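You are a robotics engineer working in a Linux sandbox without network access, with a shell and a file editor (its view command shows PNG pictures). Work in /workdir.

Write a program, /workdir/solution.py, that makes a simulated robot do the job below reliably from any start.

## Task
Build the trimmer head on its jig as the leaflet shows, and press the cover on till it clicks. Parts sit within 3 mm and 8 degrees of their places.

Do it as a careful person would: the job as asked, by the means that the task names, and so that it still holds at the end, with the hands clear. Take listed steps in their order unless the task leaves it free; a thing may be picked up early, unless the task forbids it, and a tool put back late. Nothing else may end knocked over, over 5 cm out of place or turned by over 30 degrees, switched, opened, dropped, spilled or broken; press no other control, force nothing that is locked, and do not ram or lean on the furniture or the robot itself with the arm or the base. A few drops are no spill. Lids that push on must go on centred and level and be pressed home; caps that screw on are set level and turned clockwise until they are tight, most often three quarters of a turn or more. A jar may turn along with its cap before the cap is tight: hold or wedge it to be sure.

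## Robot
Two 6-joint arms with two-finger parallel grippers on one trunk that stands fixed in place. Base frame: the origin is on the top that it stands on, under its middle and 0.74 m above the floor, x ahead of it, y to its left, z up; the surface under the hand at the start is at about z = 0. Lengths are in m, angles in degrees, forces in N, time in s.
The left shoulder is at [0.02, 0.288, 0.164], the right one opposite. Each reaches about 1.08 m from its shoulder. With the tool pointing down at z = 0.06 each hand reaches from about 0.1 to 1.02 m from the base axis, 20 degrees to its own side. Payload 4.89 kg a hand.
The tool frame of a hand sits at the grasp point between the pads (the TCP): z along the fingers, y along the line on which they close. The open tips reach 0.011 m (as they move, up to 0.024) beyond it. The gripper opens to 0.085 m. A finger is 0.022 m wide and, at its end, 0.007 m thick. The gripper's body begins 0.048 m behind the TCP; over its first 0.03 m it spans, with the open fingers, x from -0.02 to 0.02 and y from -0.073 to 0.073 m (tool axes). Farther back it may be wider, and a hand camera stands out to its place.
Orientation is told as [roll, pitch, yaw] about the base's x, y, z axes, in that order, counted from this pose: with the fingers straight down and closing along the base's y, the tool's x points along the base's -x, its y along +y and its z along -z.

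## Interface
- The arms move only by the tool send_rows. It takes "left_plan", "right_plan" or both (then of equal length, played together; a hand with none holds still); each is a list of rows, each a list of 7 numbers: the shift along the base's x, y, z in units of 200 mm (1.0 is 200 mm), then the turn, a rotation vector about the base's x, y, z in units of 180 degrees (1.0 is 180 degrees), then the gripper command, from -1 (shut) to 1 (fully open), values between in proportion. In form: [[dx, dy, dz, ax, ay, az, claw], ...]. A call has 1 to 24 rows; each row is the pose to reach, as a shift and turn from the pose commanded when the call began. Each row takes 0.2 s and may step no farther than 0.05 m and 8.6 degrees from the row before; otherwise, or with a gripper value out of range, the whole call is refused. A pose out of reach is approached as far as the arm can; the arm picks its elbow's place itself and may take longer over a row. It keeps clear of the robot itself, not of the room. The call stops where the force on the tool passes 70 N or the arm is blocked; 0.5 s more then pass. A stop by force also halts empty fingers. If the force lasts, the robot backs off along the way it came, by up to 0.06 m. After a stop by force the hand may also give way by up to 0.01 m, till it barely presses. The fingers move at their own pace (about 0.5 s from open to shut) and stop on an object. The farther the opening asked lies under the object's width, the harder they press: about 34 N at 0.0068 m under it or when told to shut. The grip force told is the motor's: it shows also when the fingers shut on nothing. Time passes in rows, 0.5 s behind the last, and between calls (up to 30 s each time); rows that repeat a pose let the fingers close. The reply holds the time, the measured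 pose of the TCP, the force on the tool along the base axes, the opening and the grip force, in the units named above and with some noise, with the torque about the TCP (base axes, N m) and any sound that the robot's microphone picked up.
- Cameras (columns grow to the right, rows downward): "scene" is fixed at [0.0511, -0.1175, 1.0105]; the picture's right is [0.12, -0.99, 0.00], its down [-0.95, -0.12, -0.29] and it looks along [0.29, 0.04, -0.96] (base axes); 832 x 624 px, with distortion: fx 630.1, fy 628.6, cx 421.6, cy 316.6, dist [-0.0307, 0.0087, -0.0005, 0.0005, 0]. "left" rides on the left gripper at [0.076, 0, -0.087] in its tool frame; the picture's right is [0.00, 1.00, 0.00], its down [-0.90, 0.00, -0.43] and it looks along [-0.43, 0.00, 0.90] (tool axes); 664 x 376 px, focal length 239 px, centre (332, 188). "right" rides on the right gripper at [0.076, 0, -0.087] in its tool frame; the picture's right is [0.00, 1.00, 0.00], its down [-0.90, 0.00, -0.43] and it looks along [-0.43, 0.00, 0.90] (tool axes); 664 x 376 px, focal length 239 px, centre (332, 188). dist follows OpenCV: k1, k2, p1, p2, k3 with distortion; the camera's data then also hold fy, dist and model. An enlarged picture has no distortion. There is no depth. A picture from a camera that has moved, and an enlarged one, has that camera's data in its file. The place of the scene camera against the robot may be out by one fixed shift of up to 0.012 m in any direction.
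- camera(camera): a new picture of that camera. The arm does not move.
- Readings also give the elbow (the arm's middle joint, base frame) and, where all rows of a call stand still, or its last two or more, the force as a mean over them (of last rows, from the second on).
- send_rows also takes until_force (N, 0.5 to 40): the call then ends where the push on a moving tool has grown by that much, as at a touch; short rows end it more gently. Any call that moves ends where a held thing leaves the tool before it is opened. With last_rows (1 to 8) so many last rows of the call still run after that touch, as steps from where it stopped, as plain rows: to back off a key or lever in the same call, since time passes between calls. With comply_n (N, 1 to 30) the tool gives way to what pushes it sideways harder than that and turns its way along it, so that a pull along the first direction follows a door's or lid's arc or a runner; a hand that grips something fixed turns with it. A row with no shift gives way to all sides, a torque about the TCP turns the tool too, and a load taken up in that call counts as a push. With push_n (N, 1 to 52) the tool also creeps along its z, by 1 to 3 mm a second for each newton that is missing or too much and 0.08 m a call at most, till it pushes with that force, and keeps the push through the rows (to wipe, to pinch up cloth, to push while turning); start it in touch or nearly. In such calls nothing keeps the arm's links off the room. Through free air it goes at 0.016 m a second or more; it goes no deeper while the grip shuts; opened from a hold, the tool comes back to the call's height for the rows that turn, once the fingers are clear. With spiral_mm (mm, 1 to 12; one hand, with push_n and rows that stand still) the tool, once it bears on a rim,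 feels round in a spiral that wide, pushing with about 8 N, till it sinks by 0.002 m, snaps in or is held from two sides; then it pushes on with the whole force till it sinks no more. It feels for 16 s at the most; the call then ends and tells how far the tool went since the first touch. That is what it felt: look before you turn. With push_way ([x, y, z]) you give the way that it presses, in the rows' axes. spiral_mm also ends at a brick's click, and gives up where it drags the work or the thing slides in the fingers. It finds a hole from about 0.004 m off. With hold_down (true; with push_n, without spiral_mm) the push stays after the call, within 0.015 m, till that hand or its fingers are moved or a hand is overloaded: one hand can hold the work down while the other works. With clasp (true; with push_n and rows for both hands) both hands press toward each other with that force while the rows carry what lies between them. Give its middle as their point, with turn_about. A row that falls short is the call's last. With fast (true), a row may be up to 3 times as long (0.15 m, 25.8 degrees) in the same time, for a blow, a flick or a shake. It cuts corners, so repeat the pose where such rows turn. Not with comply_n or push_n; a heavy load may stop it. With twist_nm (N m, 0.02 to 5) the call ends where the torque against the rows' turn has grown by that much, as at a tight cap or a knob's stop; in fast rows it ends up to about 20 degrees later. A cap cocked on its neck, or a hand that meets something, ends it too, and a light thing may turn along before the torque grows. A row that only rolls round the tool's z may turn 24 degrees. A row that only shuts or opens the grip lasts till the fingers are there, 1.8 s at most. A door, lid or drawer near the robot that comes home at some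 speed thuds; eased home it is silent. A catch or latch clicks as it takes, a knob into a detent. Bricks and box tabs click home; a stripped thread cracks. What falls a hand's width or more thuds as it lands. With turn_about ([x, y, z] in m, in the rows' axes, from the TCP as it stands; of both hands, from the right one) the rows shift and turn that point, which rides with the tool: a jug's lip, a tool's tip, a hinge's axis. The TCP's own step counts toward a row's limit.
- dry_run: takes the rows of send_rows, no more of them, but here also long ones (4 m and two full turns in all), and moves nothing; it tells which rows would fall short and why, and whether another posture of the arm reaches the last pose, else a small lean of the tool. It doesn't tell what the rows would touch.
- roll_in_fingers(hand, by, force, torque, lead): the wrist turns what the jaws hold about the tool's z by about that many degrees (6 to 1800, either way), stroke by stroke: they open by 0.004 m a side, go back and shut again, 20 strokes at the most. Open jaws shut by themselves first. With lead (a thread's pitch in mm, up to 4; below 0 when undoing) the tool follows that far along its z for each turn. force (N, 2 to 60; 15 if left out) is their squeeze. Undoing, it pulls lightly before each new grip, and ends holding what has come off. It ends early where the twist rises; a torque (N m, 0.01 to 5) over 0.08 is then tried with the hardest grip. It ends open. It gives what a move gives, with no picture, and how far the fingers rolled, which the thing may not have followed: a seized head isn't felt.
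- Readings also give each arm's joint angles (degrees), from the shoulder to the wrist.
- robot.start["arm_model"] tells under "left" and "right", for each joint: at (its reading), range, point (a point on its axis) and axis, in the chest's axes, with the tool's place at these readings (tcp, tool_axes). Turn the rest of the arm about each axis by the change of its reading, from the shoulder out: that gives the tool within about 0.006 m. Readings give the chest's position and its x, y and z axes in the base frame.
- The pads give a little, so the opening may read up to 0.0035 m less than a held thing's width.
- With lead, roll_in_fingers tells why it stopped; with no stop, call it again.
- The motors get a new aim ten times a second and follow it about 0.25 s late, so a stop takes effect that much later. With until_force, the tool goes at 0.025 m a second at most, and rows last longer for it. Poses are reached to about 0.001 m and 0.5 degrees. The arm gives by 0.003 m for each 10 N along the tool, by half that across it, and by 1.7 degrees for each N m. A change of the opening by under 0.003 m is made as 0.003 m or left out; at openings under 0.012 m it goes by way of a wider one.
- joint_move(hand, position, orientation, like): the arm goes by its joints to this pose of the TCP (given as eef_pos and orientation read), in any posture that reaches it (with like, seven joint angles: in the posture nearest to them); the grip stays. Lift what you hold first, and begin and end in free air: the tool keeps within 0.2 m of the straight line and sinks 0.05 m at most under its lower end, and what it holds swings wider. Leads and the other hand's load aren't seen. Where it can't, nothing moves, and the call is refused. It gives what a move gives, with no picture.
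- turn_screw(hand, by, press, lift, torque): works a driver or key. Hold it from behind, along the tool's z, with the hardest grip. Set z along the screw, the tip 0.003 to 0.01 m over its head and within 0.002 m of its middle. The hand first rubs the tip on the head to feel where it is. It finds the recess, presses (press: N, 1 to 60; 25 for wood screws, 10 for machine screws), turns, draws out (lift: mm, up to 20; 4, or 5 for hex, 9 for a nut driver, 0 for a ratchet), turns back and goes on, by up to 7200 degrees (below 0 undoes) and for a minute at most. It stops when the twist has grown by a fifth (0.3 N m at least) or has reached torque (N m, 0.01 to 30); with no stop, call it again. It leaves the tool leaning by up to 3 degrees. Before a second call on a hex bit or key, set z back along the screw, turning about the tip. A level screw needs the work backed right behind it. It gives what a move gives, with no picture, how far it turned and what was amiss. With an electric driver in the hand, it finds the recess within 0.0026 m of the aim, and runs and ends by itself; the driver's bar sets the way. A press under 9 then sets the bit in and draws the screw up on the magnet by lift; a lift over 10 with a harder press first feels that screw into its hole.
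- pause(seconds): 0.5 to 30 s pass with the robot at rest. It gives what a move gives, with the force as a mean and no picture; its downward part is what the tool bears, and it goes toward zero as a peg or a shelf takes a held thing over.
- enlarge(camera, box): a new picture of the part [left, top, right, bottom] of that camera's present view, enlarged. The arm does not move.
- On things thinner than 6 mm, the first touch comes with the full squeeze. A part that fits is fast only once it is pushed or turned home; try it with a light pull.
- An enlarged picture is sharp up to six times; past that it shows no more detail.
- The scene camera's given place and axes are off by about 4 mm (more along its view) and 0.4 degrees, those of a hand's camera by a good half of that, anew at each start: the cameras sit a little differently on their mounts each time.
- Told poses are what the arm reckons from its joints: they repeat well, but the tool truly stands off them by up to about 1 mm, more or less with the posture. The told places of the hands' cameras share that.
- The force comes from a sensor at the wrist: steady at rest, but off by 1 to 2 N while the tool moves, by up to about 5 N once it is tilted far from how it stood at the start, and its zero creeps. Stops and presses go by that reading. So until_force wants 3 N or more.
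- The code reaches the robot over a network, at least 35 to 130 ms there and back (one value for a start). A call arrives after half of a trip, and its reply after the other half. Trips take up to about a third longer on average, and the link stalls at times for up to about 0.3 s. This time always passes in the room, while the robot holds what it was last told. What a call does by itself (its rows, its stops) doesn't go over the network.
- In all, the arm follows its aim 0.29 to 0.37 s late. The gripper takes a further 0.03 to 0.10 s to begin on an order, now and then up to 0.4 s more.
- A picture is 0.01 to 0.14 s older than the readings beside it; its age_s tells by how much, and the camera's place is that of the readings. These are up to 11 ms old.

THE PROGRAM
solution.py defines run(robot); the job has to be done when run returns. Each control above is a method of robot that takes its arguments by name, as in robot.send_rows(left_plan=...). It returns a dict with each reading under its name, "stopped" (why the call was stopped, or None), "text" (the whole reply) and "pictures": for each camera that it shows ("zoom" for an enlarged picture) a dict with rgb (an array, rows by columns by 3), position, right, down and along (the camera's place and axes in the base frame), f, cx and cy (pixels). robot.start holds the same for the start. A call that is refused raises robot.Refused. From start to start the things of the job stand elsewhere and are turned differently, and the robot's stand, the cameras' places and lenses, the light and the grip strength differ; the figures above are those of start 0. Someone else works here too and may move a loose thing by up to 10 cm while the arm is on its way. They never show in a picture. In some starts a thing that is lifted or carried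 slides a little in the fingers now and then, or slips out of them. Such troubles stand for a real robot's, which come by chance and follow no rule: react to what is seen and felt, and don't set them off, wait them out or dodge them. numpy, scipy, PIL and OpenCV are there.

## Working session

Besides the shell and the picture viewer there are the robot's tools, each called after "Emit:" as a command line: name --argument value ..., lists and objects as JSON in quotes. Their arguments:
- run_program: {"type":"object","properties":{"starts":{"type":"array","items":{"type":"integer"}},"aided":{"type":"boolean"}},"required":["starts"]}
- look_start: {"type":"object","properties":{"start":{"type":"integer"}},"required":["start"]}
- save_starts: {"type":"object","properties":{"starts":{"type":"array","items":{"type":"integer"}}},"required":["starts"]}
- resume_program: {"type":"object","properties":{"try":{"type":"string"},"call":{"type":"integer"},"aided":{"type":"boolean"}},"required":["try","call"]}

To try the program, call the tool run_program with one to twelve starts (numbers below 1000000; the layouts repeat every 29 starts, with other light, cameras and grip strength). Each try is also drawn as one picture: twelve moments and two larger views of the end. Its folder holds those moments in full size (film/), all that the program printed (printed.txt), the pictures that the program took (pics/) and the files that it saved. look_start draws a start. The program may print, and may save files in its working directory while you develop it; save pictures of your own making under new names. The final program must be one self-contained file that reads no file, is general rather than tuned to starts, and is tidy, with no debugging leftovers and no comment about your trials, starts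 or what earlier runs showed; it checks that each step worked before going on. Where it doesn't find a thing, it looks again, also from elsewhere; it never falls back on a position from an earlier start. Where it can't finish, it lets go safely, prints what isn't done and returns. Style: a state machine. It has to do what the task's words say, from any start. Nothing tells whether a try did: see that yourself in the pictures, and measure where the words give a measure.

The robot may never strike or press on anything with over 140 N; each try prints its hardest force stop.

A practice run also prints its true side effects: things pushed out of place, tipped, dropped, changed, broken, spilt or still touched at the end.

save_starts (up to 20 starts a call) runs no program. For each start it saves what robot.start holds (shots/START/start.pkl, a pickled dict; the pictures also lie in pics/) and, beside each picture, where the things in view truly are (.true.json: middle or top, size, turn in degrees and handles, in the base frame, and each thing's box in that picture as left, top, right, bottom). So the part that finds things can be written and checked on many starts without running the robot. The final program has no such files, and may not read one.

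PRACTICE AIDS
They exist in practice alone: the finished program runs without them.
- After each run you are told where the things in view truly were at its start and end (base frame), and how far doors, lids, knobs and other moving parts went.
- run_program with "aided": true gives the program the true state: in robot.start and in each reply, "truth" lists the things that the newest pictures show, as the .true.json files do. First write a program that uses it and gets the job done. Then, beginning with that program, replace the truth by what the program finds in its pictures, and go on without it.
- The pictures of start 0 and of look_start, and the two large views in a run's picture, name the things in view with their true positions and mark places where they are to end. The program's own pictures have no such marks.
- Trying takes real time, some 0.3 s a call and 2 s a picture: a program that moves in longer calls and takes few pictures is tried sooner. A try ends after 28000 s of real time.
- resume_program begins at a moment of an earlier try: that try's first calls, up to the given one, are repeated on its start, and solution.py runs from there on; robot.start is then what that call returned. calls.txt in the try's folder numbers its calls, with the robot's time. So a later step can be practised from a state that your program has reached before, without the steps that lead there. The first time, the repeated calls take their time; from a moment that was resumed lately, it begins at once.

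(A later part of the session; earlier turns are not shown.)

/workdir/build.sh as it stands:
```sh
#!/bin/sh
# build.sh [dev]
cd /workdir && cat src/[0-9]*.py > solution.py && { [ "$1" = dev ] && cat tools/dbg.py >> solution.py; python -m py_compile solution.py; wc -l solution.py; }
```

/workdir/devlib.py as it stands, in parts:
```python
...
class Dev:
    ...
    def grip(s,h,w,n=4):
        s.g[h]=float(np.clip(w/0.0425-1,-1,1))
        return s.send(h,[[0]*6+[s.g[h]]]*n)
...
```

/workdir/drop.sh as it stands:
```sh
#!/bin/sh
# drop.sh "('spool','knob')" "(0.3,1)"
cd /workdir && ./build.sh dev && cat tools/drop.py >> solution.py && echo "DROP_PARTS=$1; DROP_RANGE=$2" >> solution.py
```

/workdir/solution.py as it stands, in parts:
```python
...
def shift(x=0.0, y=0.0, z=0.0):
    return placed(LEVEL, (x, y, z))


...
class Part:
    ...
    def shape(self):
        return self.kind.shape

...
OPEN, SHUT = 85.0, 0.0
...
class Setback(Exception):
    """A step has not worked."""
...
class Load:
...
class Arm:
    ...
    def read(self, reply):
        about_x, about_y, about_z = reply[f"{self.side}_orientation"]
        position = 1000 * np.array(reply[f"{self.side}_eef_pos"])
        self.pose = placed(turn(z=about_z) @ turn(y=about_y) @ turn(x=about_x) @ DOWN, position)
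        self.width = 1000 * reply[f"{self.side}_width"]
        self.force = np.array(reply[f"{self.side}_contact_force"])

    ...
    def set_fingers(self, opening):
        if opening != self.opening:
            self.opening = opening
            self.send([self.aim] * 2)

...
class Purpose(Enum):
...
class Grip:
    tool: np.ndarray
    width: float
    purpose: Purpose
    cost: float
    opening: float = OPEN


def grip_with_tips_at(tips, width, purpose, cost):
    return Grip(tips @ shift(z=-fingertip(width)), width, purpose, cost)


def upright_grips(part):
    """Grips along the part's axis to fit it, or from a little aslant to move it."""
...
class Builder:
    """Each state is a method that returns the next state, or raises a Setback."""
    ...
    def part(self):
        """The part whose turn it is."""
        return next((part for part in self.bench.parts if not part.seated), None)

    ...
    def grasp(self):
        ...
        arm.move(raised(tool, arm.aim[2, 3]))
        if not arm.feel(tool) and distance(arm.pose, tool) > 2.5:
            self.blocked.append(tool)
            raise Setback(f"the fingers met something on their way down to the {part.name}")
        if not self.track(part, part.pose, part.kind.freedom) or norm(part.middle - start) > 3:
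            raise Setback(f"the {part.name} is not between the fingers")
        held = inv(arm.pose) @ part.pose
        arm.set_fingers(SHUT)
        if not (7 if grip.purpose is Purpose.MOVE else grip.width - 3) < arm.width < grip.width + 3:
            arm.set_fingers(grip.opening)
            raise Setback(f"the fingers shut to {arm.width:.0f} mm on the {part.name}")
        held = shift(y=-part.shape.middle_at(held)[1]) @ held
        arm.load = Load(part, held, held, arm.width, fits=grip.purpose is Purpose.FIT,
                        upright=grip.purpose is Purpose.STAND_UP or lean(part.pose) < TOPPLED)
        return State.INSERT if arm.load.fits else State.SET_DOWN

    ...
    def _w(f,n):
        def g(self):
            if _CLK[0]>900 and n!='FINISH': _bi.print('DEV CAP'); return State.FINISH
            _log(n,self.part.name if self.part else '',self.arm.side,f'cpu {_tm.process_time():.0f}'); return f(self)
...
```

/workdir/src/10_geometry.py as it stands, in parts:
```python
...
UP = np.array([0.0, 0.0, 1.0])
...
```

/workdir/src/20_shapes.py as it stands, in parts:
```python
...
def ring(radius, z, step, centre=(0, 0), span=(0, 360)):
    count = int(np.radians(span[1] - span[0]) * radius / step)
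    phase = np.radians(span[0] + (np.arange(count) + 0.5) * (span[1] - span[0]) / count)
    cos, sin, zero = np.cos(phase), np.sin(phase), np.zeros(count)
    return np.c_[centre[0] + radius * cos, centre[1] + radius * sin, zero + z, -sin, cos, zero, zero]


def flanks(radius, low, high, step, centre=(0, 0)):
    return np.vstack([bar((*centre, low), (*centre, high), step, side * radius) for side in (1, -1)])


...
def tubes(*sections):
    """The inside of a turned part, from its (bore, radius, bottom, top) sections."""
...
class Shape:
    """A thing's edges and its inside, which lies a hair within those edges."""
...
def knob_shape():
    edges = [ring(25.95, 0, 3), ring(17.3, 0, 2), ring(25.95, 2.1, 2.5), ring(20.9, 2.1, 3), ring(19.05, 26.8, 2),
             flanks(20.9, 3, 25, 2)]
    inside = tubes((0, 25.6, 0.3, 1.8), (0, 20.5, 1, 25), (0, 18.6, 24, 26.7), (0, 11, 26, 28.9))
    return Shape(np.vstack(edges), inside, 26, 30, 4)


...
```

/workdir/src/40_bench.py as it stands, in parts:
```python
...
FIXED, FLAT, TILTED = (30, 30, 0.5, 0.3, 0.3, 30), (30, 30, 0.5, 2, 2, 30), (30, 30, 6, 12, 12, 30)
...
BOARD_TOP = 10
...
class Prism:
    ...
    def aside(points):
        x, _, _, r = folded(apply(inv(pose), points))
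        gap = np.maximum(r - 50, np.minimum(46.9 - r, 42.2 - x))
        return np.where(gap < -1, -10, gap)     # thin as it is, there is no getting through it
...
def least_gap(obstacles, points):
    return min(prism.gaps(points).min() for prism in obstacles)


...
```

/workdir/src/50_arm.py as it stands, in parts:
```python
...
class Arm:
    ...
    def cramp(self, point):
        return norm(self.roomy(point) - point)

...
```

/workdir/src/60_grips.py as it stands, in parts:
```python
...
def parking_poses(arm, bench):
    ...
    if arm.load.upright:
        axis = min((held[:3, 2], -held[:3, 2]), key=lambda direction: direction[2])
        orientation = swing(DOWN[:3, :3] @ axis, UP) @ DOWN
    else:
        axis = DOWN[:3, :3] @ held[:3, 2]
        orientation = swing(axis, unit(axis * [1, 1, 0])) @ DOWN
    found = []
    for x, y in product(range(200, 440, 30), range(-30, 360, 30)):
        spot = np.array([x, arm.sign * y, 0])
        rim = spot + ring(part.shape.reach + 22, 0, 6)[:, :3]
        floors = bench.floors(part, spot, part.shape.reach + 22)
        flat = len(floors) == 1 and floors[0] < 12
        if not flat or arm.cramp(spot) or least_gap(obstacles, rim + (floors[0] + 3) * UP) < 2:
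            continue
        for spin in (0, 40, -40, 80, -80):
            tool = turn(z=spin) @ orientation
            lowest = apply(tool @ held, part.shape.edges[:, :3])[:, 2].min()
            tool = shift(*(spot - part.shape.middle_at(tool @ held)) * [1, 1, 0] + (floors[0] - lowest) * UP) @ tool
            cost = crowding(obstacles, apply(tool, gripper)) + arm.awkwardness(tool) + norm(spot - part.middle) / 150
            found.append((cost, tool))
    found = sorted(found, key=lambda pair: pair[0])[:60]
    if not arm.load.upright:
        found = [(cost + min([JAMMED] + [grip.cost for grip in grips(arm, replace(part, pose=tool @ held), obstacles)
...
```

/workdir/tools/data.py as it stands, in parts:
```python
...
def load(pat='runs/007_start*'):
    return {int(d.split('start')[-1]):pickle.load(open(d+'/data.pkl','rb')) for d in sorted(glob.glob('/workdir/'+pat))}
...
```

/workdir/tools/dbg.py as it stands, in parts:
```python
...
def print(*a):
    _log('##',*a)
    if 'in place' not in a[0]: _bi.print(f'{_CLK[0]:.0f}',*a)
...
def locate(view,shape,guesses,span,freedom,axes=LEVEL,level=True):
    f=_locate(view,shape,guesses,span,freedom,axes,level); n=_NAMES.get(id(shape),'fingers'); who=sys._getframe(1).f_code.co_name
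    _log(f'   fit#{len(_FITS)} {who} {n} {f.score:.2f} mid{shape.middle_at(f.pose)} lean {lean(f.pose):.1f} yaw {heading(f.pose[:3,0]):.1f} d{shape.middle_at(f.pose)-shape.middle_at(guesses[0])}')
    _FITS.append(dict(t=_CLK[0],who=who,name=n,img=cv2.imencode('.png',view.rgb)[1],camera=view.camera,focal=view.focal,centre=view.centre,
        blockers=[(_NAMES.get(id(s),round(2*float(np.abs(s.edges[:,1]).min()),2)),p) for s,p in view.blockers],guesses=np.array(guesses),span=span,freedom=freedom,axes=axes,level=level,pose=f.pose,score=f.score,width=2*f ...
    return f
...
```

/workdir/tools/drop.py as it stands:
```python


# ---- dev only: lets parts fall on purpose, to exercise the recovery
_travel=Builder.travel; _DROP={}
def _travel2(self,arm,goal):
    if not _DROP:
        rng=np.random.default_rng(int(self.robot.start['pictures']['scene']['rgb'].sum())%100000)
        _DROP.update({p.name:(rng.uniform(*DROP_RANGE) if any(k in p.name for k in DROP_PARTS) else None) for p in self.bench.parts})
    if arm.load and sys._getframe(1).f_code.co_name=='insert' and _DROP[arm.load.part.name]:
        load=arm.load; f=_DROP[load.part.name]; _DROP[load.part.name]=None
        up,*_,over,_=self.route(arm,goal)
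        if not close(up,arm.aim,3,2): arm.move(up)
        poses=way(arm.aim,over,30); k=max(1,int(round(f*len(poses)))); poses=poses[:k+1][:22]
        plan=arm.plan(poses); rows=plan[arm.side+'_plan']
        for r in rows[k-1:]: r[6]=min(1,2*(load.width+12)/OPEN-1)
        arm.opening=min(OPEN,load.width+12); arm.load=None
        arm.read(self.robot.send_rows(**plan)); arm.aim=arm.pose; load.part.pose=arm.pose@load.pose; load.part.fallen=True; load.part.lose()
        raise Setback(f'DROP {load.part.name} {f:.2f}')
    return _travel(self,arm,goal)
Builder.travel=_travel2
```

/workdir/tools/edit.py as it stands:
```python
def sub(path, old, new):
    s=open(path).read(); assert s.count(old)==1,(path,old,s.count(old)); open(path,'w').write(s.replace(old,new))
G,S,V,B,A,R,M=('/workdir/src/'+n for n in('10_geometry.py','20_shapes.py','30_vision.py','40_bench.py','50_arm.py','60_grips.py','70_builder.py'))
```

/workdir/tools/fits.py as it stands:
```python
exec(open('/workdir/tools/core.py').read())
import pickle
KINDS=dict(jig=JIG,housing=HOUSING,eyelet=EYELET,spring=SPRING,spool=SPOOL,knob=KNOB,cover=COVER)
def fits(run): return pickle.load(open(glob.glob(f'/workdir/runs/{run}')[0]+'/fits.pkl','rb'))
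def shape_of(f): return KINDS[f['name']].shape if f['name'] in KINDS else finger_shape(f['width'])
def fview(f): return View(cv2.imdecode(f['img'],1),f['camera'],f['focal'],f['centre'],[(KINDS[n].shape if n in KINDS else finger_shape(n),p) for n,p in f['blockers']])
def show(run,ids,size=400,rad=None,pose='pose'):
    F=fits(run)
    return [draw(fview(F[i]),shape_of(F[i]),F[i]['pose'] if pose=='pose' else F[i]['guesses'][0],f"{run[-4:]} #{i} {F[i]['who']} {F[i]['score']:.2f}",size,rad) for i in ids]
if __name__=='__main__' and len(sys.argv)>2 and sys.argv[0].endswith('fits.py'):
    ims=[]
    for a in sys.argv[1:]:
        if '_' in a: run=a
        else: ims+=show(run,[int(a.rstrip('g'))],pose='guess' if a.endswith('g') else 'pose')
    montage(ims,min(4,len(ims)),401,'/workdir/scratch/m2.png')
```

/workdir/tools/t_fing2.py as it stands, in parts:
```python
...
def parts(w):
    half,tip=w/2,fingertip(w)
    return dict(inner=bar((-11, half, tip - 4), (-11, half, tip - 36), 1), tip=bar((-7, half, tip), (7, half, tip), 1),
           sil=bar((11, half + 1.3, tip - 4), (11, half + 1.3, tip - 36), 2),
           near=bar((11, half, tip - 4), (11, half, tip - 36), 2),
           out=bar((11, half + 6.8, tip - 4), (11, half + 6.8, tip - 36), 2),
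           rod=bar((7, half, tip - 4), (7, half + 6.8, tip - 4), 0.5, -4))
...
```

```bash
cd /workdir && awk '$1>186 && $1<246' runs/019_start173/log.txt | grep -v "fit#.* find" | cut -c1-250; grep -n "" runs/019_start173/calls.txt | sed -n 195,215p | cut -c1-200
```

```text
 187.6    r n2  at [322.2 -89.4 110.6] rv[0.  0.1 0. ] err[ 0.1  0.1 -0. ] w 62.4 F[-0.1  0.9  0.1]  
 188.9    r n3  at [322.5 -89.3  78. ] rv[0.  0.1 0. ] err[ 0.3 -0.3 -0.5] w 62.4 F[-0.2 -0.1  0.2]  
 188.9    fit#48 track knob 0.72 mid[322.3 -89.2  24.7] lean 0.1 yaw -0.0 d[ 0.  -0.1 -0.2]
 190.1    r n1  at [322.5 -89.3  78.1] rv[0.  0.1 0. ] err[ 0.2 -0.1 -0.2] w 62.4 F[-0.4  0.1  0.3]  
 192.8    r n10 {'until_force': 6} at [322.  -89.3  39.2] rv[0.  0.1 0. ] err[-0.3 -0.1  0.1] w 62.4 F[-0.1  0.3  0. ]  
 192.8    fit#49 track knob 0.72 mid[322.3 -89.2  24.9] lean 0.1 yaw -0.0 d[ 0.  -0.1  0.2]
 194.8    r n2  at [322.2 -89.3  39.1] rv[0.  0.1 0. ] err[-0.1 -0.1  0. ] w 41.7 F[0.  0.5 0.3]  
 194.8 INSERT knob right cpu 23
 197.9    r n2  at [321.9 -89.3 130.1] rv[0.  0.1 0. ] err[0.1 0.1 0.1] w 51.7 F[-0.1  0.6 -0.7]  
 197.9    r n4  at [321.9 -89.3 130.1] rv[0.  0.1 0. ] err[-0.4 -0.1  0.1] w 51.7 F[-0.1  0.6 -0.7]  
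 197.9 ## insert: the knob slipped out of the fingers
 197.9 RECOVER knob right cpu 23
 198.8    r n1  at [321.9 -89.3 130.1] rv[0.  0.1 0. ] err[0.1 0.1 0.1] w 51.7 F[-0.2  0.4 -0.1]  
 198.8 SEARCH knob right cpu 23
 201.7    r n10  at [ 390.6 -192.   421.4] rv[ 0.1 10.7 -0. ] err[-0.  -0.3  0.3] w 51.7 F[-0.6  0.2  0.4]  
 203.1    r n2  at [ 390.5 -192.   421.3] rv[ 0.1 10.7 -0. ] err[-0.1 -0.2  0.1] w 85.2 F[-0.5  0.4  0.4]  
 205.5    l n8  at [392.1 189.6 417.1] rv[ 0.1 11.1 -0. ] err[ 0.3  0.  -0.3] w 85.2 F[ 0.4 -0.2  0.3]  
 205.5 INSPECT knob right cpu 24
 209.6    l n8  at [380.3 399.9 330.1] rv[0.2 0.  0. ] err[ 0.3 -0.1  0.1] w 85.2 F[-0.3 -0.1  0.1]  
 212.6    r n11  at [283.1 -42.  110.8] rv[0.1 0.  0.1] err[-0.3 -0.2  0.4] w 85.2 F[0.3 0.2 0.5]  
 212.6    fit#54 identify knob 0.53 mid[283.1 -42.5  24.6] lean 172.5 yaw -169.1 d[-0.3 -0.7 -0.8]
 212.6 GRASP knob right cpu 25
 212.6    grips [(1.2, 'MOVE', 62, '[273.1 -45.6  37.8] rv[  5.7 -34.7  18.2]'), (1.5, 'MOVE', 62, '[276.1 -50.2  37.8] rv[ 14.9 -32.8  47.2]')]
 215.3    r n2  at [283.1 -42.1 110.8] rv[0.1 0.  0.1] err[-0.2 -0.2  0.3] w 62.4 F[-0.1  0.4  0.1]  
 217.6    r n8  at [273.3 -45.2  81.6] rv[  5.6 -34.7  18.2] err[0.2 0.4 0.1] w 62.4 F[ 0.1  0.7 -1.2]  
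 217.6    fit#55 track knob 0.51 mid[283.1 -42.2  24.9] lean 170.6 yaw -142.1 d[0.1 0.3 0.2]
 218.8    r n1  at [273.3 -45.2  81.6] rv[  5.6 -34.7  18.2] err[0.1 0.1 0.1] w 62.4 F[ 0.2  0.5 -1.1]  
 221.8    r n11 {'until_force': 6} at [273.7 -45.1  37.6] rv[  5.6 -34.7  18.2] err[ 0.5  0.2 -0.4] w 62.4 F[ 0.2  0.5 -1.4]  
 221.8    fit#56 track knob 0.56 mid[283.  -42.5  25.2] lean 170.8 yaw -142.2 d[-0.1 -0.4  0.2]
 224.0    r n2  at [273.6 -45.1  37.8] rv[  5.6 -34.7  18.2] err[ 0.4  0.2 -0.2] w 51.7 F[ 0.1  0.4 -1.2]  
 225.3    r n2  at [273.6 -45.1  37.8] rv[  5.6 -34.7  18.2] err[ 0.4  0.2 -0.2] w 62.1 F[ 0.3  0.2 -0.9]  
 225.3 ## grasp: the fingers shut to 62 mm on the knob
 225.3 RECOVER knob right cpu 26
 226.3    r n1  at [272.6 -45.3  81.2] rv[  5.6 -34.7  18.2] err[-0.6  0.  -0.3] w 62.1 F[ 0.2  0.7 -1.9]  
 226.3 INSPECT knob right cpu 26
 228.6    r n8  at [282.8 -42.5 110.5] rv[-0.2  0.1  0.1] err[-0.2  0.   0.3] w 62.1 F[-0.4  0.3 -0.5]  
 230.0    r n2  at [282.8 -42.5 110.4] rv[-0.2  0.1  0.1] err[-0.1  0.   0.1] w 84.8 F[-0.1  0.4 -0.5]  
 230.0    fit#59 identify knob 0.53 mid[282.6 -40.9  24.5] lean 172.2 yaw -140.9 d[-0.4  1.6 -0.7]
 230.0 GRASP knob right cpu 27
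 230.0    grips [(1.3, 'MOVE', 62, '[272.8 -44.3  37.6] rv[  6.2 -34.6  19.7]'), (1.5, 'MOVE', 62, '[276.  -48.8  37.6] rv[ 15.4 -32.7  48.7]')]
 232.8    r n2  at [282.8 -42.5 110.4] rv[-0.2  0.1  0.1] err[-0.1  0.   0.1] w 62.1 F[-0.3  0.2 -0.5]  
 235.2    r n8  at [273.2 -44.3  81.7] rv[  6.2 -34.6  19.5] err[0.4 0.  0.2] w 62.1 F[ 0.2  1.2 -1.1]  
 235.2    fit#60 track knob 0.50 mid[282.6 -40.8  24.8] lean 170.3 yaw 177.4 d[-0.1  0.1  0.3]
 236.4    r n1  at [273.3 -44.3  81.6] rv[  6.2 -34.6  19.5] err[ 0.6 -0.1  0. ] w 62.1 F[ 0.4  0.9 -1.2]  
 239.3    r n11 {'until_force': 6} at [272.8 -44.3  37.7] rv[  6.2 -34.6  19.5] err[ 0.1 -0.1 -0.2] w 62.1 F[ 0.   0.3 -1.3]  
 239.3    fit#61 track knob 0.57 mid[282.4 -41.   25.3] lean 170.4 yaw 177.4 d[-0.1 -0.2  0.4]
 241.1    r n2  at [272.7 -44.3  37.8] rv[  6.4 -34.6  19.9] err[-0.  -0.1 -0.1] w 51.7 F[ 0.1  0.6 -1. ]  
 242.4    r n2  at [272.7 -44.2  37.8] rv[  6.4 -34.6  19.9] err[-0.   0.  -0.1] w 62.1 F[-0.1  0.8 -1.3]  
 242.4 ## grasp: the fingers shut to 62 mm on the knob
 242.4 RECOVER knob right cpu 27
 243.4    r n1  at [273.1 -44.2  81.8] rv[  6.4 -34.6  19.9] err[0.4 0.  0.3] w 62.1 F[ 0.2  1.  -1.9]  
 243.4 INSPECT knob right cpu 27
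195:195 239.4 s enlarge
196:196 241.1 s send_rows
197:197 242.4 s send_rows
198:198 243.4 s send_rows
199:199 246.6 s send_rows
200:200 250.2 s send_rows
201:201 250.3 s enlarge
202:202 251.5 s dry_run
203:203 252.8 s send_rows
204:204 255.2 s send_rows
205:205 255.3 s enlarge
206:206 256.4 s send_rows
207:207 259.5 s send_rows
208:208 259.6 s enlarge
209:209 261.8 s send_rows
210:210 263.2 s send_rows
211:211 264.1 s send_rows
212:212 267.8 s send_rows
213:213 270.9 s send_rows
214:214 272.3 s send_rows
215:215 272.4 s enlarge
```

```bash
cd /workdir && for r in 017_start16:212:275 017_start8:336:380; do IFS=: read n a b <<<"$r"; echo == $n; awk -v a=$a -v b=$b '$1>a && $1<b' runs/$n/log.txt | awk '!/grips/ || prev~/GRASP/ {print} {prev=$0}' | grep -v "fit#.* find" | grep -B1 "SET_DOWN\|INSERT\|grips\|identify" | grep -v "^--" | cut -c1-170; done
```

```text
== 017_start16
 213.2    r n10  at [ 319.8 -188.   110.1] rv[ 0.   0.2 -0.1] err[-0.1 -0.1  0.1] w 84.7 F[0.4 0.  0.1]  
 213.2    fit#53 identify knob 0.79 mid[ 320.2 -188.5   24.3] lean 171.5 yaw 88.0 d[ 0.3 -0.5 -0.6]
 213.2 GRASP knob right cpu 26
 213.2    grips [(1.4, 'MOVE', 62, '[ 335.  -184.4   33.1] rv[-7.6 54.6 14.7]'), (1.6, 'MOVE', 62, '[ 310.3 -186.    37.4] rv[ -4.3 -34.8 -13.7]')]
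 225.1    r n2  at [ 334.7 -184.6   32.9] rv[-7.8 54.5 14.5] err[-0.3 -0.1 -0.4] w 41.5 F[ 0.7 -0.3  0.6]  
 225.1 SET_DOWN knob right cpu 26
 240.0    r n2  at [ 319.6 -179.5  123.2] rv[ 0.1  0.2 -0. ] err[-0.4  0.6 -0.1] w 85.3 F[ 0.2 -0.1 -0.6]  
 240.0    fit#58 identify knob 0.61 mid[ 318.6 -179.7   30. ] lean 107.5 yaw 70.9 d[-1.5  0.5 -8.4]
 240.0 GRASP knob right cpu 29
 240.0    grips [(0.0, 'STAND_UP', 62, '[ 335.6 -179.    39.7] rv[-1.3 55.   2.5]'), (12.0, 'MOVE', 62, '[ 320.6 -179.7   47.5] rv[0.  0.  2.7]')]
 252.3    r n2  at [ 335.3 -179.2   40.8] rv[-1.5 55.   2.3] err[0.3 0.2 0.7] w 42.0 F[ 0.6 -0.7  5.1]  
 252.3 SET_DOWN knob right cpu 30
 268.2 GRASP knob right cpu 30
 268.2    grips [(0.0, 'FIT', 62, '[ 350.6 -150.5   39.3] rv[-0.  0.  0.]'), (0.1, 'FIT', 62, '[ 350.6 -150.5   39.3] rv[-0.  0. 15.]')]
== 017_start8
 337.3    l n12  at [ 382.9 -105.2  112.2] rv[0.2 0.  0. ] err[-0.8 -0.6 -0.5] w 84.8 F[ 0.4 -0.2  0.3]  
 337.3    fit#119 identify knob 0.53 mid[ 385.2 -102.7   30.3] lean 106.7 yaw -21.2 d[1.5 1.8 2.6]
 337.3 GRASP knob left cpu 70
 337.3    grips [(1.5, 'STAND_UP', 62, '[ 378.9 -118.6   40.5] rv[  52.8   36.1 -101.4]'), (12.6, 'MOVE', 62, '[ 384.4 -104.5   48.3] rv[ 0.   0.  68.7]')]
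 352.0    l n2  at [ 378.3 -118.7   39.9] rv[  53.1   36.3 -101.3] err[-0.1 -0.1 -0.1] w 42.1 F[ 0.5  0.  -0.4]  
 352.0 SET_DOWN knob left cpu 70
 373.9 GRASP knob right cpu 71
 373.9    grips [(0.0, 'FIT', 62, '[199.5 -30.3  30.5] rv[ 0. -0.  0.]'), (0.0, 'FIT', 62, '[199.5 -30.3  30.5] rv[ 0. -0. 15.]')]
```

```bash
cd /workdir && python - <<'E'
exec(open('/workdir/tools/edit.py').read())
sub(M,'''        if not (7 if grip.purpose is Purpose.MOVE else grip.width - 3) < arm.width < grip.width + 3:
            arm.set_fingers(grip.opening)
            raise Setback(f"the fingers shut to {arm.width:.0f} mm on the {part.name}")
''','''        width = arm.width
        if not grip.holds(part, width):
            arm.set_fingers(grip.opening)
            raise Setback(f"the fingers shut to {width:.0f} mm on the {part.name}")
''')
sub(M,'arm.load = Load(part, held, held, arm.width, fits','arm.load = Load(part, held, held, width, fits')
sub(R,'''    opening: float = OPEN

''','''    opening: float = OPEN

    def holds(self, part, width):
        """Whether fingers that have shut to this width hold the part as meant, or by its flange to turn it."""
        by_flange = self.purpose is not Purpose.FIT and part.kind.girth and abs(width - 2 * part.shape.radius) < 3
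        return by_flange or (7 if self.purpose is Purpose.MOVE else self.width - 3) < width < self.width + 3

''')
E
cat > tools/resume.py <<'E'


# ---- dev only: takes up a resumed try with some parts already seated
_init=Builder.__init__
def _init2(self,robot):
    s0=_pk.load(open('/workdir/shots/0/start.pkl','rb'))
    robot.start.setdefault('arm_model',s0['arm_model'])
    _init(self,robot); b=self.bench; b.jig.pose=shift(*JIG_AT,10)
    for p in b.parts[:SEATED]: p.pose=p.seat; p.seated=True
    b.parts[SEATED].fallen=True
Builder.__init__=_init2
E
./build.sh dev; cat tools/resume.py >> solution.py; echo "JIG_AT=(375,100); SEATED=5" >> solution.py; grep -n "" runs/019_start173/calls.txt | sed -n 160,172p; grep -m3 "jig" runs/019_start173/log.txt
```

```text
1469 solution.py
160:160 192.9 s enlarge
161:161 194.8 s send_rows
162:162 196.3 s send_rows
163:163 197.9 s send_rows
164:164 198.8 s send_rows
165:165 198.9 s dry_run
166:166 201.7 s send_rows
167:167 203.1 s send_rows
168:168 203.2 s dry_run
169:169 205.5 s send_rows
170:170 205.6 s enlarge
171:171 205.8 s enlarge
172:172 206.1 s enlarge
   7.4    fit#2 find jig 0.74 mid[375.   99.3  28.7] lean 0.2 yaw -0.0 d[  9.1 -11.5   0.2]
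  33.1    fit#17 track jig 0.68 mid[375.   99.7  28.3] lean 0.3 yaw 0.0 d[-0.1  0.4 -0.4]
```

Emit:
resume_program --try "019_start173" --call 169

```text
start 173: the program ran to its end; ended at 345 s after 105 calls; force stops 0; side effects: none; picture: runs/020_start173/film.png
truly, at the start (base frame, m): head housing middle [0.476, 0.25, 0.03], turned -83.0 degrees; line eyelet middle [0.31, 0.189, 0.021], turned 140.0 degrees; line eyelet middle [0.347, 0.339, 0.021], turned 45.0 degrees; feed spring middle [0.236, 0.068, 0.01], turned -178.0 degrees; wound spool middle [0.461, -0.112, 0.028], turned 14.0 degrees; bump knob middle [0.322, -0.089, 0.025], turned 25.0 degrees; head cover middle [0.468, -0.249, 0.019], turned 147.0 degrees; head leaflet middle [0.645, 0.1, 0.133], turned -90.0 degrees; head jig middle [0.375, 0.1, 0.029], turned -90.0 degrees; head kit board middle [0.375, 0.1, 0.009], turned -90.0 degrees
truly, at the end (base frame, m): head housing middle [0.375, 0.1, 0.058], turned -90.0 degrees; line eyelet middle [0.375, 0.143, 0.063], turned 90.0 degrees; line eyelet middle [0.375, 0.056, 0.063], turned 90.0 degrees; wound spool middle [0.374, 0.1, 0.067], turned 14.0 degrees; bump knob middle [0.374, 0.101, 0.088], turned 18.0 degrees; head cover middle [0.375, 0.1, 0.078], turned 146.0 degrees; towel middle [0.338, 0.654, 0.022], its own corners [[0.307, 0.736, 0.003], [0.23, 0.659, 0.008], [0.449, 0.598, 0.003], [0.395, 0.724, 0.021]], 25% lying open; head jig middle [0.375, 0.1, 0.029], turned -90.0 degrees; head kit board middle [0.375, 0.1, 0.009], turned -90.0 degrees
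211 leaflet 544 0.00
345 the head is built and its cover has clicked
```

```bash
cd /workdir && cat > tools/brief.sh <<'E'
#!/bin/sh
# brief.sh RUN FROM TO
awk -v a=$2 -v b=$3 '$1>a && $1<b' /workdir/runs/$1/log.txt | awk '!/grips/ || prev~/GRASP/ {print} {prev=$0}' | grep -v "fit#.* find" | grep -B1 "SET_DOWN\|INSERT\|grips\|identify\|##" | grep -v "^--" | cut -c1-170
E
chmod +x tools/brief.sh; tools/brief.sh 020_start173 200 305; python tools/fits.py 020_start173 $(grep "identify\|track knob" runs/020_start173/log.txt | sed 's/.*fit#\([0-9]*\).*/\1/' | head -8)
```

```text
 210.8    fit#1 calibrate fingers 0.92 mid[ 390.5 -191.3  421.7] lean 169.0 yaw 179.8 d[-2.9 -1.8 -4.2]
 210.8 ## leaflet 544 0.00
 218.9    r n11  at [282.5 -42.3 110.2] rv[-0.   0.2  0.1] err[-0.5 -0.3  0.2] w 85.2 F[0.3 0.3 0.6]  
 218.9    fit#8 identify knob 0.52 mid[283.2 -42.7  24. ] lean 172.7 yaw 126.5 d[ 0.2 -0.7 -1. ]
 218.9 GRASP knob right cpu 5
 218.9    grips [(1.4, 'MOVE', 62, '[273.2 -45.6  37.2] rv[  5.5 -34.7  17.4]'), (1.7, 'MOVE', 62, '[276.1 -50.2  37.2] rv[ 14.6 -32.9  46.4]')]
 230.4    r n2  at [273.6 -45.1  37.9] rv[  5.5 -34.5  17.4] err[0.  0.2 0.4] w 51.7 F[-0.2  0.4 -1.5]  
 230.4 SET_DOWN knob right cpu 5
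 247.0    r n2  at [320.1 -29.6 120.1] rv[-0.3  0.2  0.1] err[-0.1  0.2 -0.4] w 84.8 F[-0.3  0.  -0.3]  
 247.0    fit#13 identify knob 0.51 mid[318.  -25.4  31.2] lean 105.4 yaw -143.2 d[-2.2  4.5 -4.5]
 247.0 GRASP knob right cpu 8
 247.0    grips [(3.3, 'STAND_UP', 62, '[301.7 -20.8  41.2] rv[-76.6  10.5 147.1]'), (12.0, 'MOVE', 62, '[330.7 -28.9  41.2] rv[  7.5  54.6 -14.4]')]
 264.0    r n2  at [301.7 -20.9  40.6] rv[-76.5  10.5 147.3] err[-0.2  0.2  0.7] w 41.7 F[ 1.6  2.3 -0.8]  
 264.0 SET_DOWN knob right cpu 9
 282.2 GRASP knob right cpu 9
 282.2    grips [(0.1, 'FIT', 62, '[321.8 -32.9  42.4] rv[  5.    7.7 -15. ]'), (0.1, 'FIT', 62, '[321.8 -32.9  42.4] rv[  4.    8.4 -29.9]')]
 291.9    r n2  at [320.7 -32.2  42.2] rv[  5.3   7.6 -15. ] err[-0.8  0.6 -0.6] w 42.0 F[-0.3  0.1  0.3]  
 291.9 INSERT knob right cpu 10
 304.6    fit#21 track knob 0.66 mid[374.2 100.6  87.4] lean 0.2 yaw 90.0 d[-0.1  0.6 -0.4]
 304.6 ## the knob is in place
```

View /workdir/scratch/m2.png

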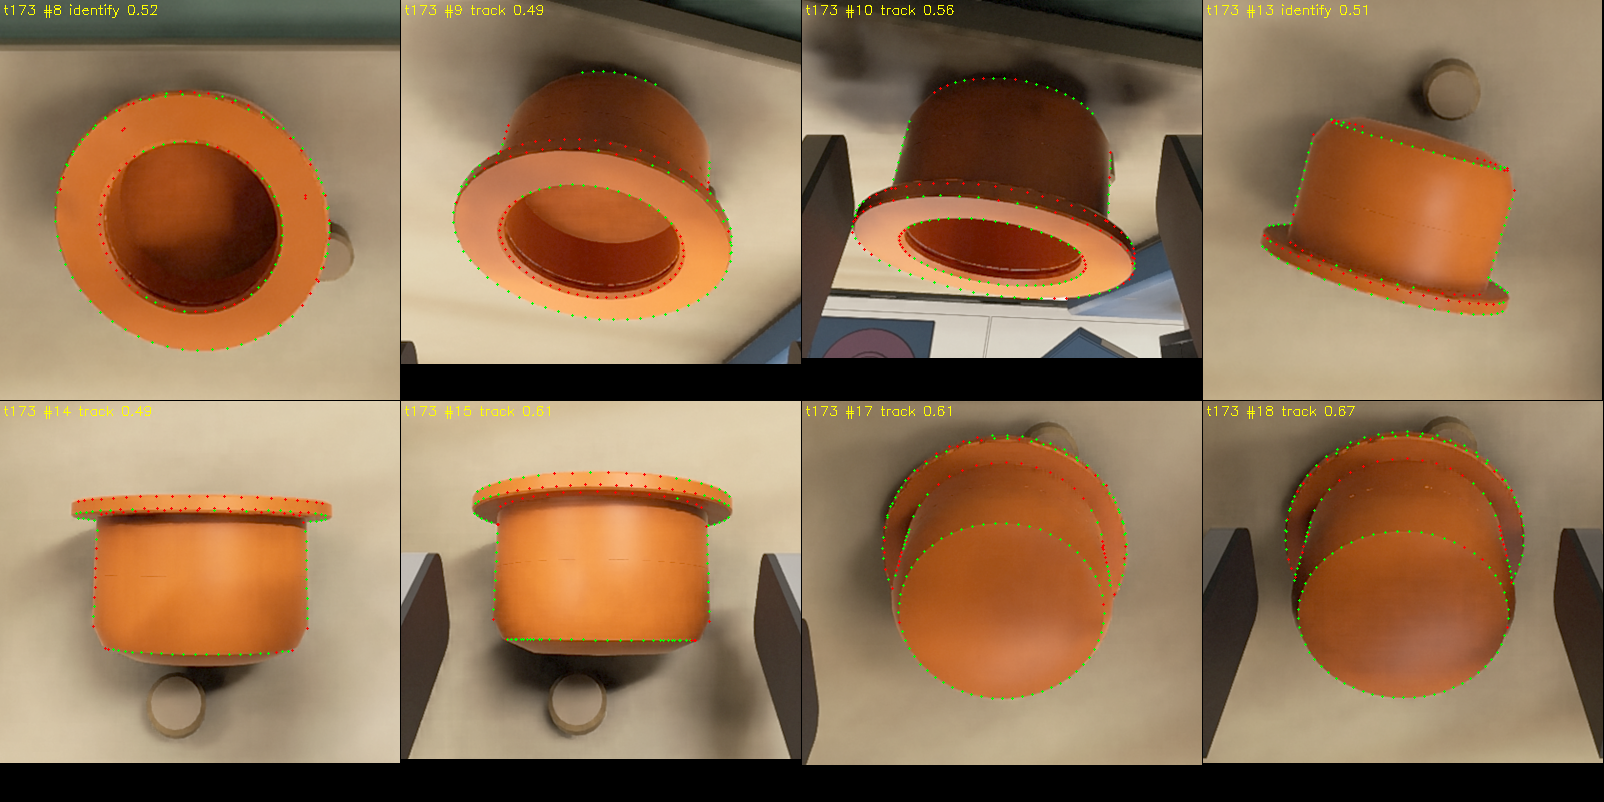

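```bash
cd /workdir && cat > scratch/kn2.py <<'E'
import sys; sys.argv=['x']
exec(open('/workdir/tools/fits.py').read())
def kn(t=2.1,rb=17.3,rb2=None,step=2,top=26.8,rt=19.05,fl=25):
    edges=[ring(25.95,0,3),ring(rb,0,step),ring(25.95,t,2.5),ring(20.9,t,3),ring(rt,top,2),flanks(20.9,t+1,fl,2)]
    if rb2: edges.append(ring(*rb2,3))
    return Shape(np.vstack(edges),tubes((0,25.6,0.3,t-.3) if not rb2 else (rb,25.6,.3,t-.3),(0 if not rb2 else rb,20.5,1,25),(0,18.6,24,top-.1),(0,11,26,28.9)),26,30,4)
cases=[('020_start173',i) for i in (8,9,10,13,14,15,17,18,21)]+[('017_start16',53),('017_start16',58),('017_start8',119),('018_start142',56),('018_start142',57),('018_start142',59),('017_start9',99),('017_start9',103)]
D=[fits(r)[i] for r,i in cases]
for a in [{},dict(t=2.5),dict(t=3),dict(t=3.4),dict(t=3,rb=17),dict(t=3,rb=17.6),dict(t=3,rb=16.5),dict(t=3,top=27.3),dict(t=3,fl=22)]:
    S=kn(**a); v=[round(locate(fview(f),S,[f['pose']],4,TILTED).score,2) for f in D]; print(a,v,round(np.mean(v[:-2]),3))
E
python scratch/kn2.py
```

```text
{} [0.53, 0.49, 0.56, 0.49, 0.52, 0.61, 0.62, 0.68, 0.66, 0.61, 0.52, 0.53, 0.61, 0.64, 0.53, 0.41, 0.41] 0.573
{'t': 2.5} [0.52, 0.5, 0.61, 0.58, 0.72, 0.73, 0.62, 0.69, 0.66, 0.61, 0.55, 0.71, 0.62, 0.65, 0.52, 0.41, 0.42] 0.619
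{'t': 3} [0.52, 0.51, 0.57, 0.55, 0.7, 0.57, 0.61, 0.66, 0.64, 0.61, 0.51, 0.68, 0.6, 0.64, 0.5, 0.41, 0.42] 0.591
{'t': 3.4} [0.51, 0.48, 0.54, 0.46, 0.5, 0.52, 0.59, 0.64, 0.6, 0.6, 0.47, 0.45, 0.56, 0.59, 0.49, 0.4, 0.43] 0.533
{'t': 3, 'rb': 17} [0.57, 0.48, 0.53, 0.55, 0.7, 0.57, 0.61, 0.66, 0.64, 0.62, 0.47, 0.7, 0.6, 0.64, 0.5, 0.42, 0.42] 0.589
{'t': 3, 'rb': 17.6} [0.62, 0.66, 0.66, 0.55, 0.7, 0.57, 0.61, 0.66, 0.64, 0.72, 0.62, 0.69, 0.6, 0.64, 0.5, 0.41, 0.41] 0.629
{'t': 3, 'rb': 16.5} [0.72, 0.49, 0.49, 0.55, 0.7, 0.57, 0.61, 0.66, 0.64, 0.75, 0.48, 0.67, 0.6, 0.64, 0.5, 0.42, 0.44] 0.605
{'t': 3, 'top': 27.3} [0.52, 0.54, 0.62, 0.57, 0.73, 0.63, 0.6, 0.65, 0.63, 0.61, 0.55, 0.67, 0.6, 0.64, 0.49, 0.41, 0.42] 0.603
{'t': 3, 'fl': 22} [0.52, 0.51, 0.58, 0.55, 0.71, 0.58, 0.61, 0.66, 0.64, 0.61, 0.52, 0.68, 0.61, 0.64, 0.5, 0.41, 0.42] 0.595
```

```bash
cd /workdir && sed -i 's/^for a in \[.*/for a in [dict(t=2.6,rb=17.6),dict(t=2.6,rb=17.8),dict(t=2.6,rb=18),dict(t=2.6,rb=17.8,top=27.1),dict(t=2.6,rb=17.8,top=27.1,fl=23)]:/' scratch/kn2.py && python scratch/kn2.py
```

```text
{'t': 2.6, 'rb': 17.6} [0.63, 0.66, 0.69, 0.58, 0.75, 0.72, 0.62, 0.69, 0.66, 0.72, 0.61, 0.73, 0.62, 0.66, 0.51, 0.42, 0.41] 0.657
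{'t': 2.6, 'rb': 17.8} [0.65, 0.69, 0.68, 0.58, 0.75, 0.72, 0.62, 0.69, 0.66, 0.77, 0.65, 0.73, 0.62, 0.66, 0.51, 0.42, 0.41] 0.665
{'t': 2.6, 'rb': 18} [0.55, 0.63, 0.62, 0.58, 0.75, 0.72, 0.62, 0.69, 0.66, 0.67, 0.63, 0.72, 0.62, 0.66, 0.51, 0.42, 0.42] 0.642
{'t': 2.6, 'rb': 17.8, 'top': 27.1} [0.65, 0.7, 0.71, 0.62, 0.73, 0.73, 0.61, 0.67, 0.65, 0.77, 0.67, 0.69, 0.62, 0.64, 0.51, 0.42, 0.41] 0.665
{'t': 2.6, 'rb': 17.8, 'top': 27.1, 'fl': 23} [0.65, 0.71, 0.71, 0.62, 0.73, 0.73, 0.61, 0.67, 0.66, 0.77, 0.67, 0.69, 0.62, 0.65, 0.52, 0.42, 0.41] 0.667
```

```bash
cd /workdir && python - <<'E'
exec(open('/workdir/tools/edit.py').read())
sub(S,'''    edges = [ring(25.95, 0, 3), ring(17.3, 0, 2), ring(25.95, 2.1, 2.5), ring(20.9, 2.1, 3), ring(19.05, 26.8, 2),
             flanks(20.9, 3, 25, 2)]
    inside = tubes((0, 25.6, 0.3, 1.8),''','''    edges = [ring(25.95, 0, 3), ring(17.8, 0, 2), ring(25.95, 2.6, 2.5), ring(20.9, 2.6, 3), ring(19.05, 26.8, 2),
             flanks(20.9, 3.6, 25, 2)]
    inside = tubes((0, 25.6, 0.3, 2.3),''')
sub(R,'''        spot = np.array([x, arm.sign * y, 0])
        rim = spot + ring(part.shape.reach + 22, 0, 6)[:, :3]
        floors = bench.floors(part, spot, part.shape.reach + 22)
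        flat = len(floors) == 1 and floors[0] < 12
        if not flat or arm.cramp(spot) or least_gap(obstacles, rim + (floors[0] + 3) * UP) < 2:
            continue
''','''        spot, room = np.array([x, arm.sign * y, 0]), part.shape.reach + 22
        floors = bench.floors(part, spot, room)
        flat = len(floors) == 1 and floors[0] < BOARD_TOP + 2
        free = all(prism.aside(spot) > room for prism in obstacles if prism.top > floors[0] + 1)
        if not flat or not free or arm.cramp(spot):
            continue
''')
E
grep -h "slipped" runs/*/log.txt | sed 's/.*## //' | sort | uniq -c; ls -d runs/*/log.txt | wc -l
for f in $(grep -l slipped runs/*/log.txt); do grep -B4 "slipped" $f | grep -v "^--" | awk -v f=$f '/slipped/{print f, $0, "|", p} {p=$0}' | cut -c6-140; done | sed 's/\/log.txt//;s/## insert: the//;s/slipped out of the fingers//'
```

```text
      2 insert: the cover slipped out of the fingers
      4 insert: the first eyelet slipped out of the fingers
      5 insert: the housing slipped out of the fingers
      1 insert: the knob slipped out of the fingers
      1 insert: the second eyelet slipped out of the fingers
      6 insert: the spool slipped out of the fingers
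      3 set_down: the first eyelet slipped out of the fingers
      2 set_down: the second eyelet slipped out of the fingers
89
008_start0  245.9  cover  |  245.9    r n4  at [ 437.3 -318.2  144.2] rv[0.  0.2 0. ] e
008_start0  274.9  cover  |  274.9    r n4  at [ 435.  -321.2  144.1] rv[ 0.  -0.1  0. 
008_start44 1565.8  first eyelet  | 1565.8    l n3  at [371.8 179.6 115. ] rv[ 0.3 -0.3
009_start76   32.3  housing  |   32.3    l n2  at [399.7 166.2 105.2] rv[ 0.2  0.1 80.5
009_start76   60.0  housing  |   60.0    l n2  at [403.8 165.  104.7] rv[ 0.   0.  81.5
009_start77  135.8  spool  |  135.8    r n3  at [ 477.1 -107.   141.3] rv[-0.1 -0.2 -0.
010_start92   83.3  second eyelet  |   83.3    l n3  at [316.3 215.  122.9] rv[ -0.1  -
010_start94  169.5  spool  |  169.5    r n3  at [425.5 -90.1 141.3] rv[0.1 0.1 0.1] err
010_start94  196.0  spool  |  196.0    r n3  at [424.3 -90.4 141.1] rv[ 0.1 -0.  -0.3] 
010_start94  223.0  spool  |  223.0    r n3  at [425.3 -89.  142. ] rv[-0.2 -0.1 -0. ] 
013_start109   58.7  first eyelet  |   58.7    l n10  at [315.9 179.7 119.4] rv[ 0.1  0
013_start109  120.7 ## set_down: the first eyelet  |  120.7    l n17  at [343.5 256.7 101.9] rv[  -1.
013_start127   30.7  housing  |   30.7    l n2  at [337.2 242.4 104.4] rv[ -0.1  -0.2 -
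013_start98   69.4 ## set_down: the first eyelet  |   69.4    l n2  at [282.2 373.8  96.4] rv[-5.7 14
013_start98  124.3  first eyelet  |  124.3    l n15  at [320.9 287.7 118.8] rv[  0.2   
014_start0  171.7 ## set_down: the second eyelet  |  171.7    l n3  at [310.7 103.5 103. ] rv[ -4.8 -
014_start12  179.6 ## set_down: the first eyelet  |  179.6    l n3  at [365.9 179.5 103.3] rv[  0.4 -
015_start0   35.9  housing  |   35.9    l n8  at [375.6  -0.7 104.3] rv[ 0.1  0.3 -0.4]
015_start0  255.2 ## set_down: the second eyelet  |  255.2    r n2  at [354.9  25.6 118.8] rv[ 0.1 -0
015_start12   64.8  first eyelet  |   64.8    l n13  at [351.9 142.2 118.7] rv[-0.2  0.
016_start16   29.5  housing  |   29.5    l n2  at [434.2 183.7 104.1] rv[ 0.  -0.2 10.2
019_start150  139.8  spool  |  139.8    r n3  at [ 474.3 -108.9  141.4] rv[ 0.   0.2 -0
019_start173  146.5  spool  |  146.5    r n3  at [ 460.7 -112.1  142.1] rv[0.  0.1 0. ]
019_start173  197.9  knob  |  197.9    r n4  at [321.9 -89.3 130.1] rv[0.  0.1 0. ] err
```

```bash
cd /workdir && ./drop.sh "('housing','eyelet','spring','spool','knob','cover')" "(0.1,0.75)"; sed -i 's/_CLK\[0\]>900/_CLK[0]>1300/' solution.py
```

```text
1469 solution.py
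```

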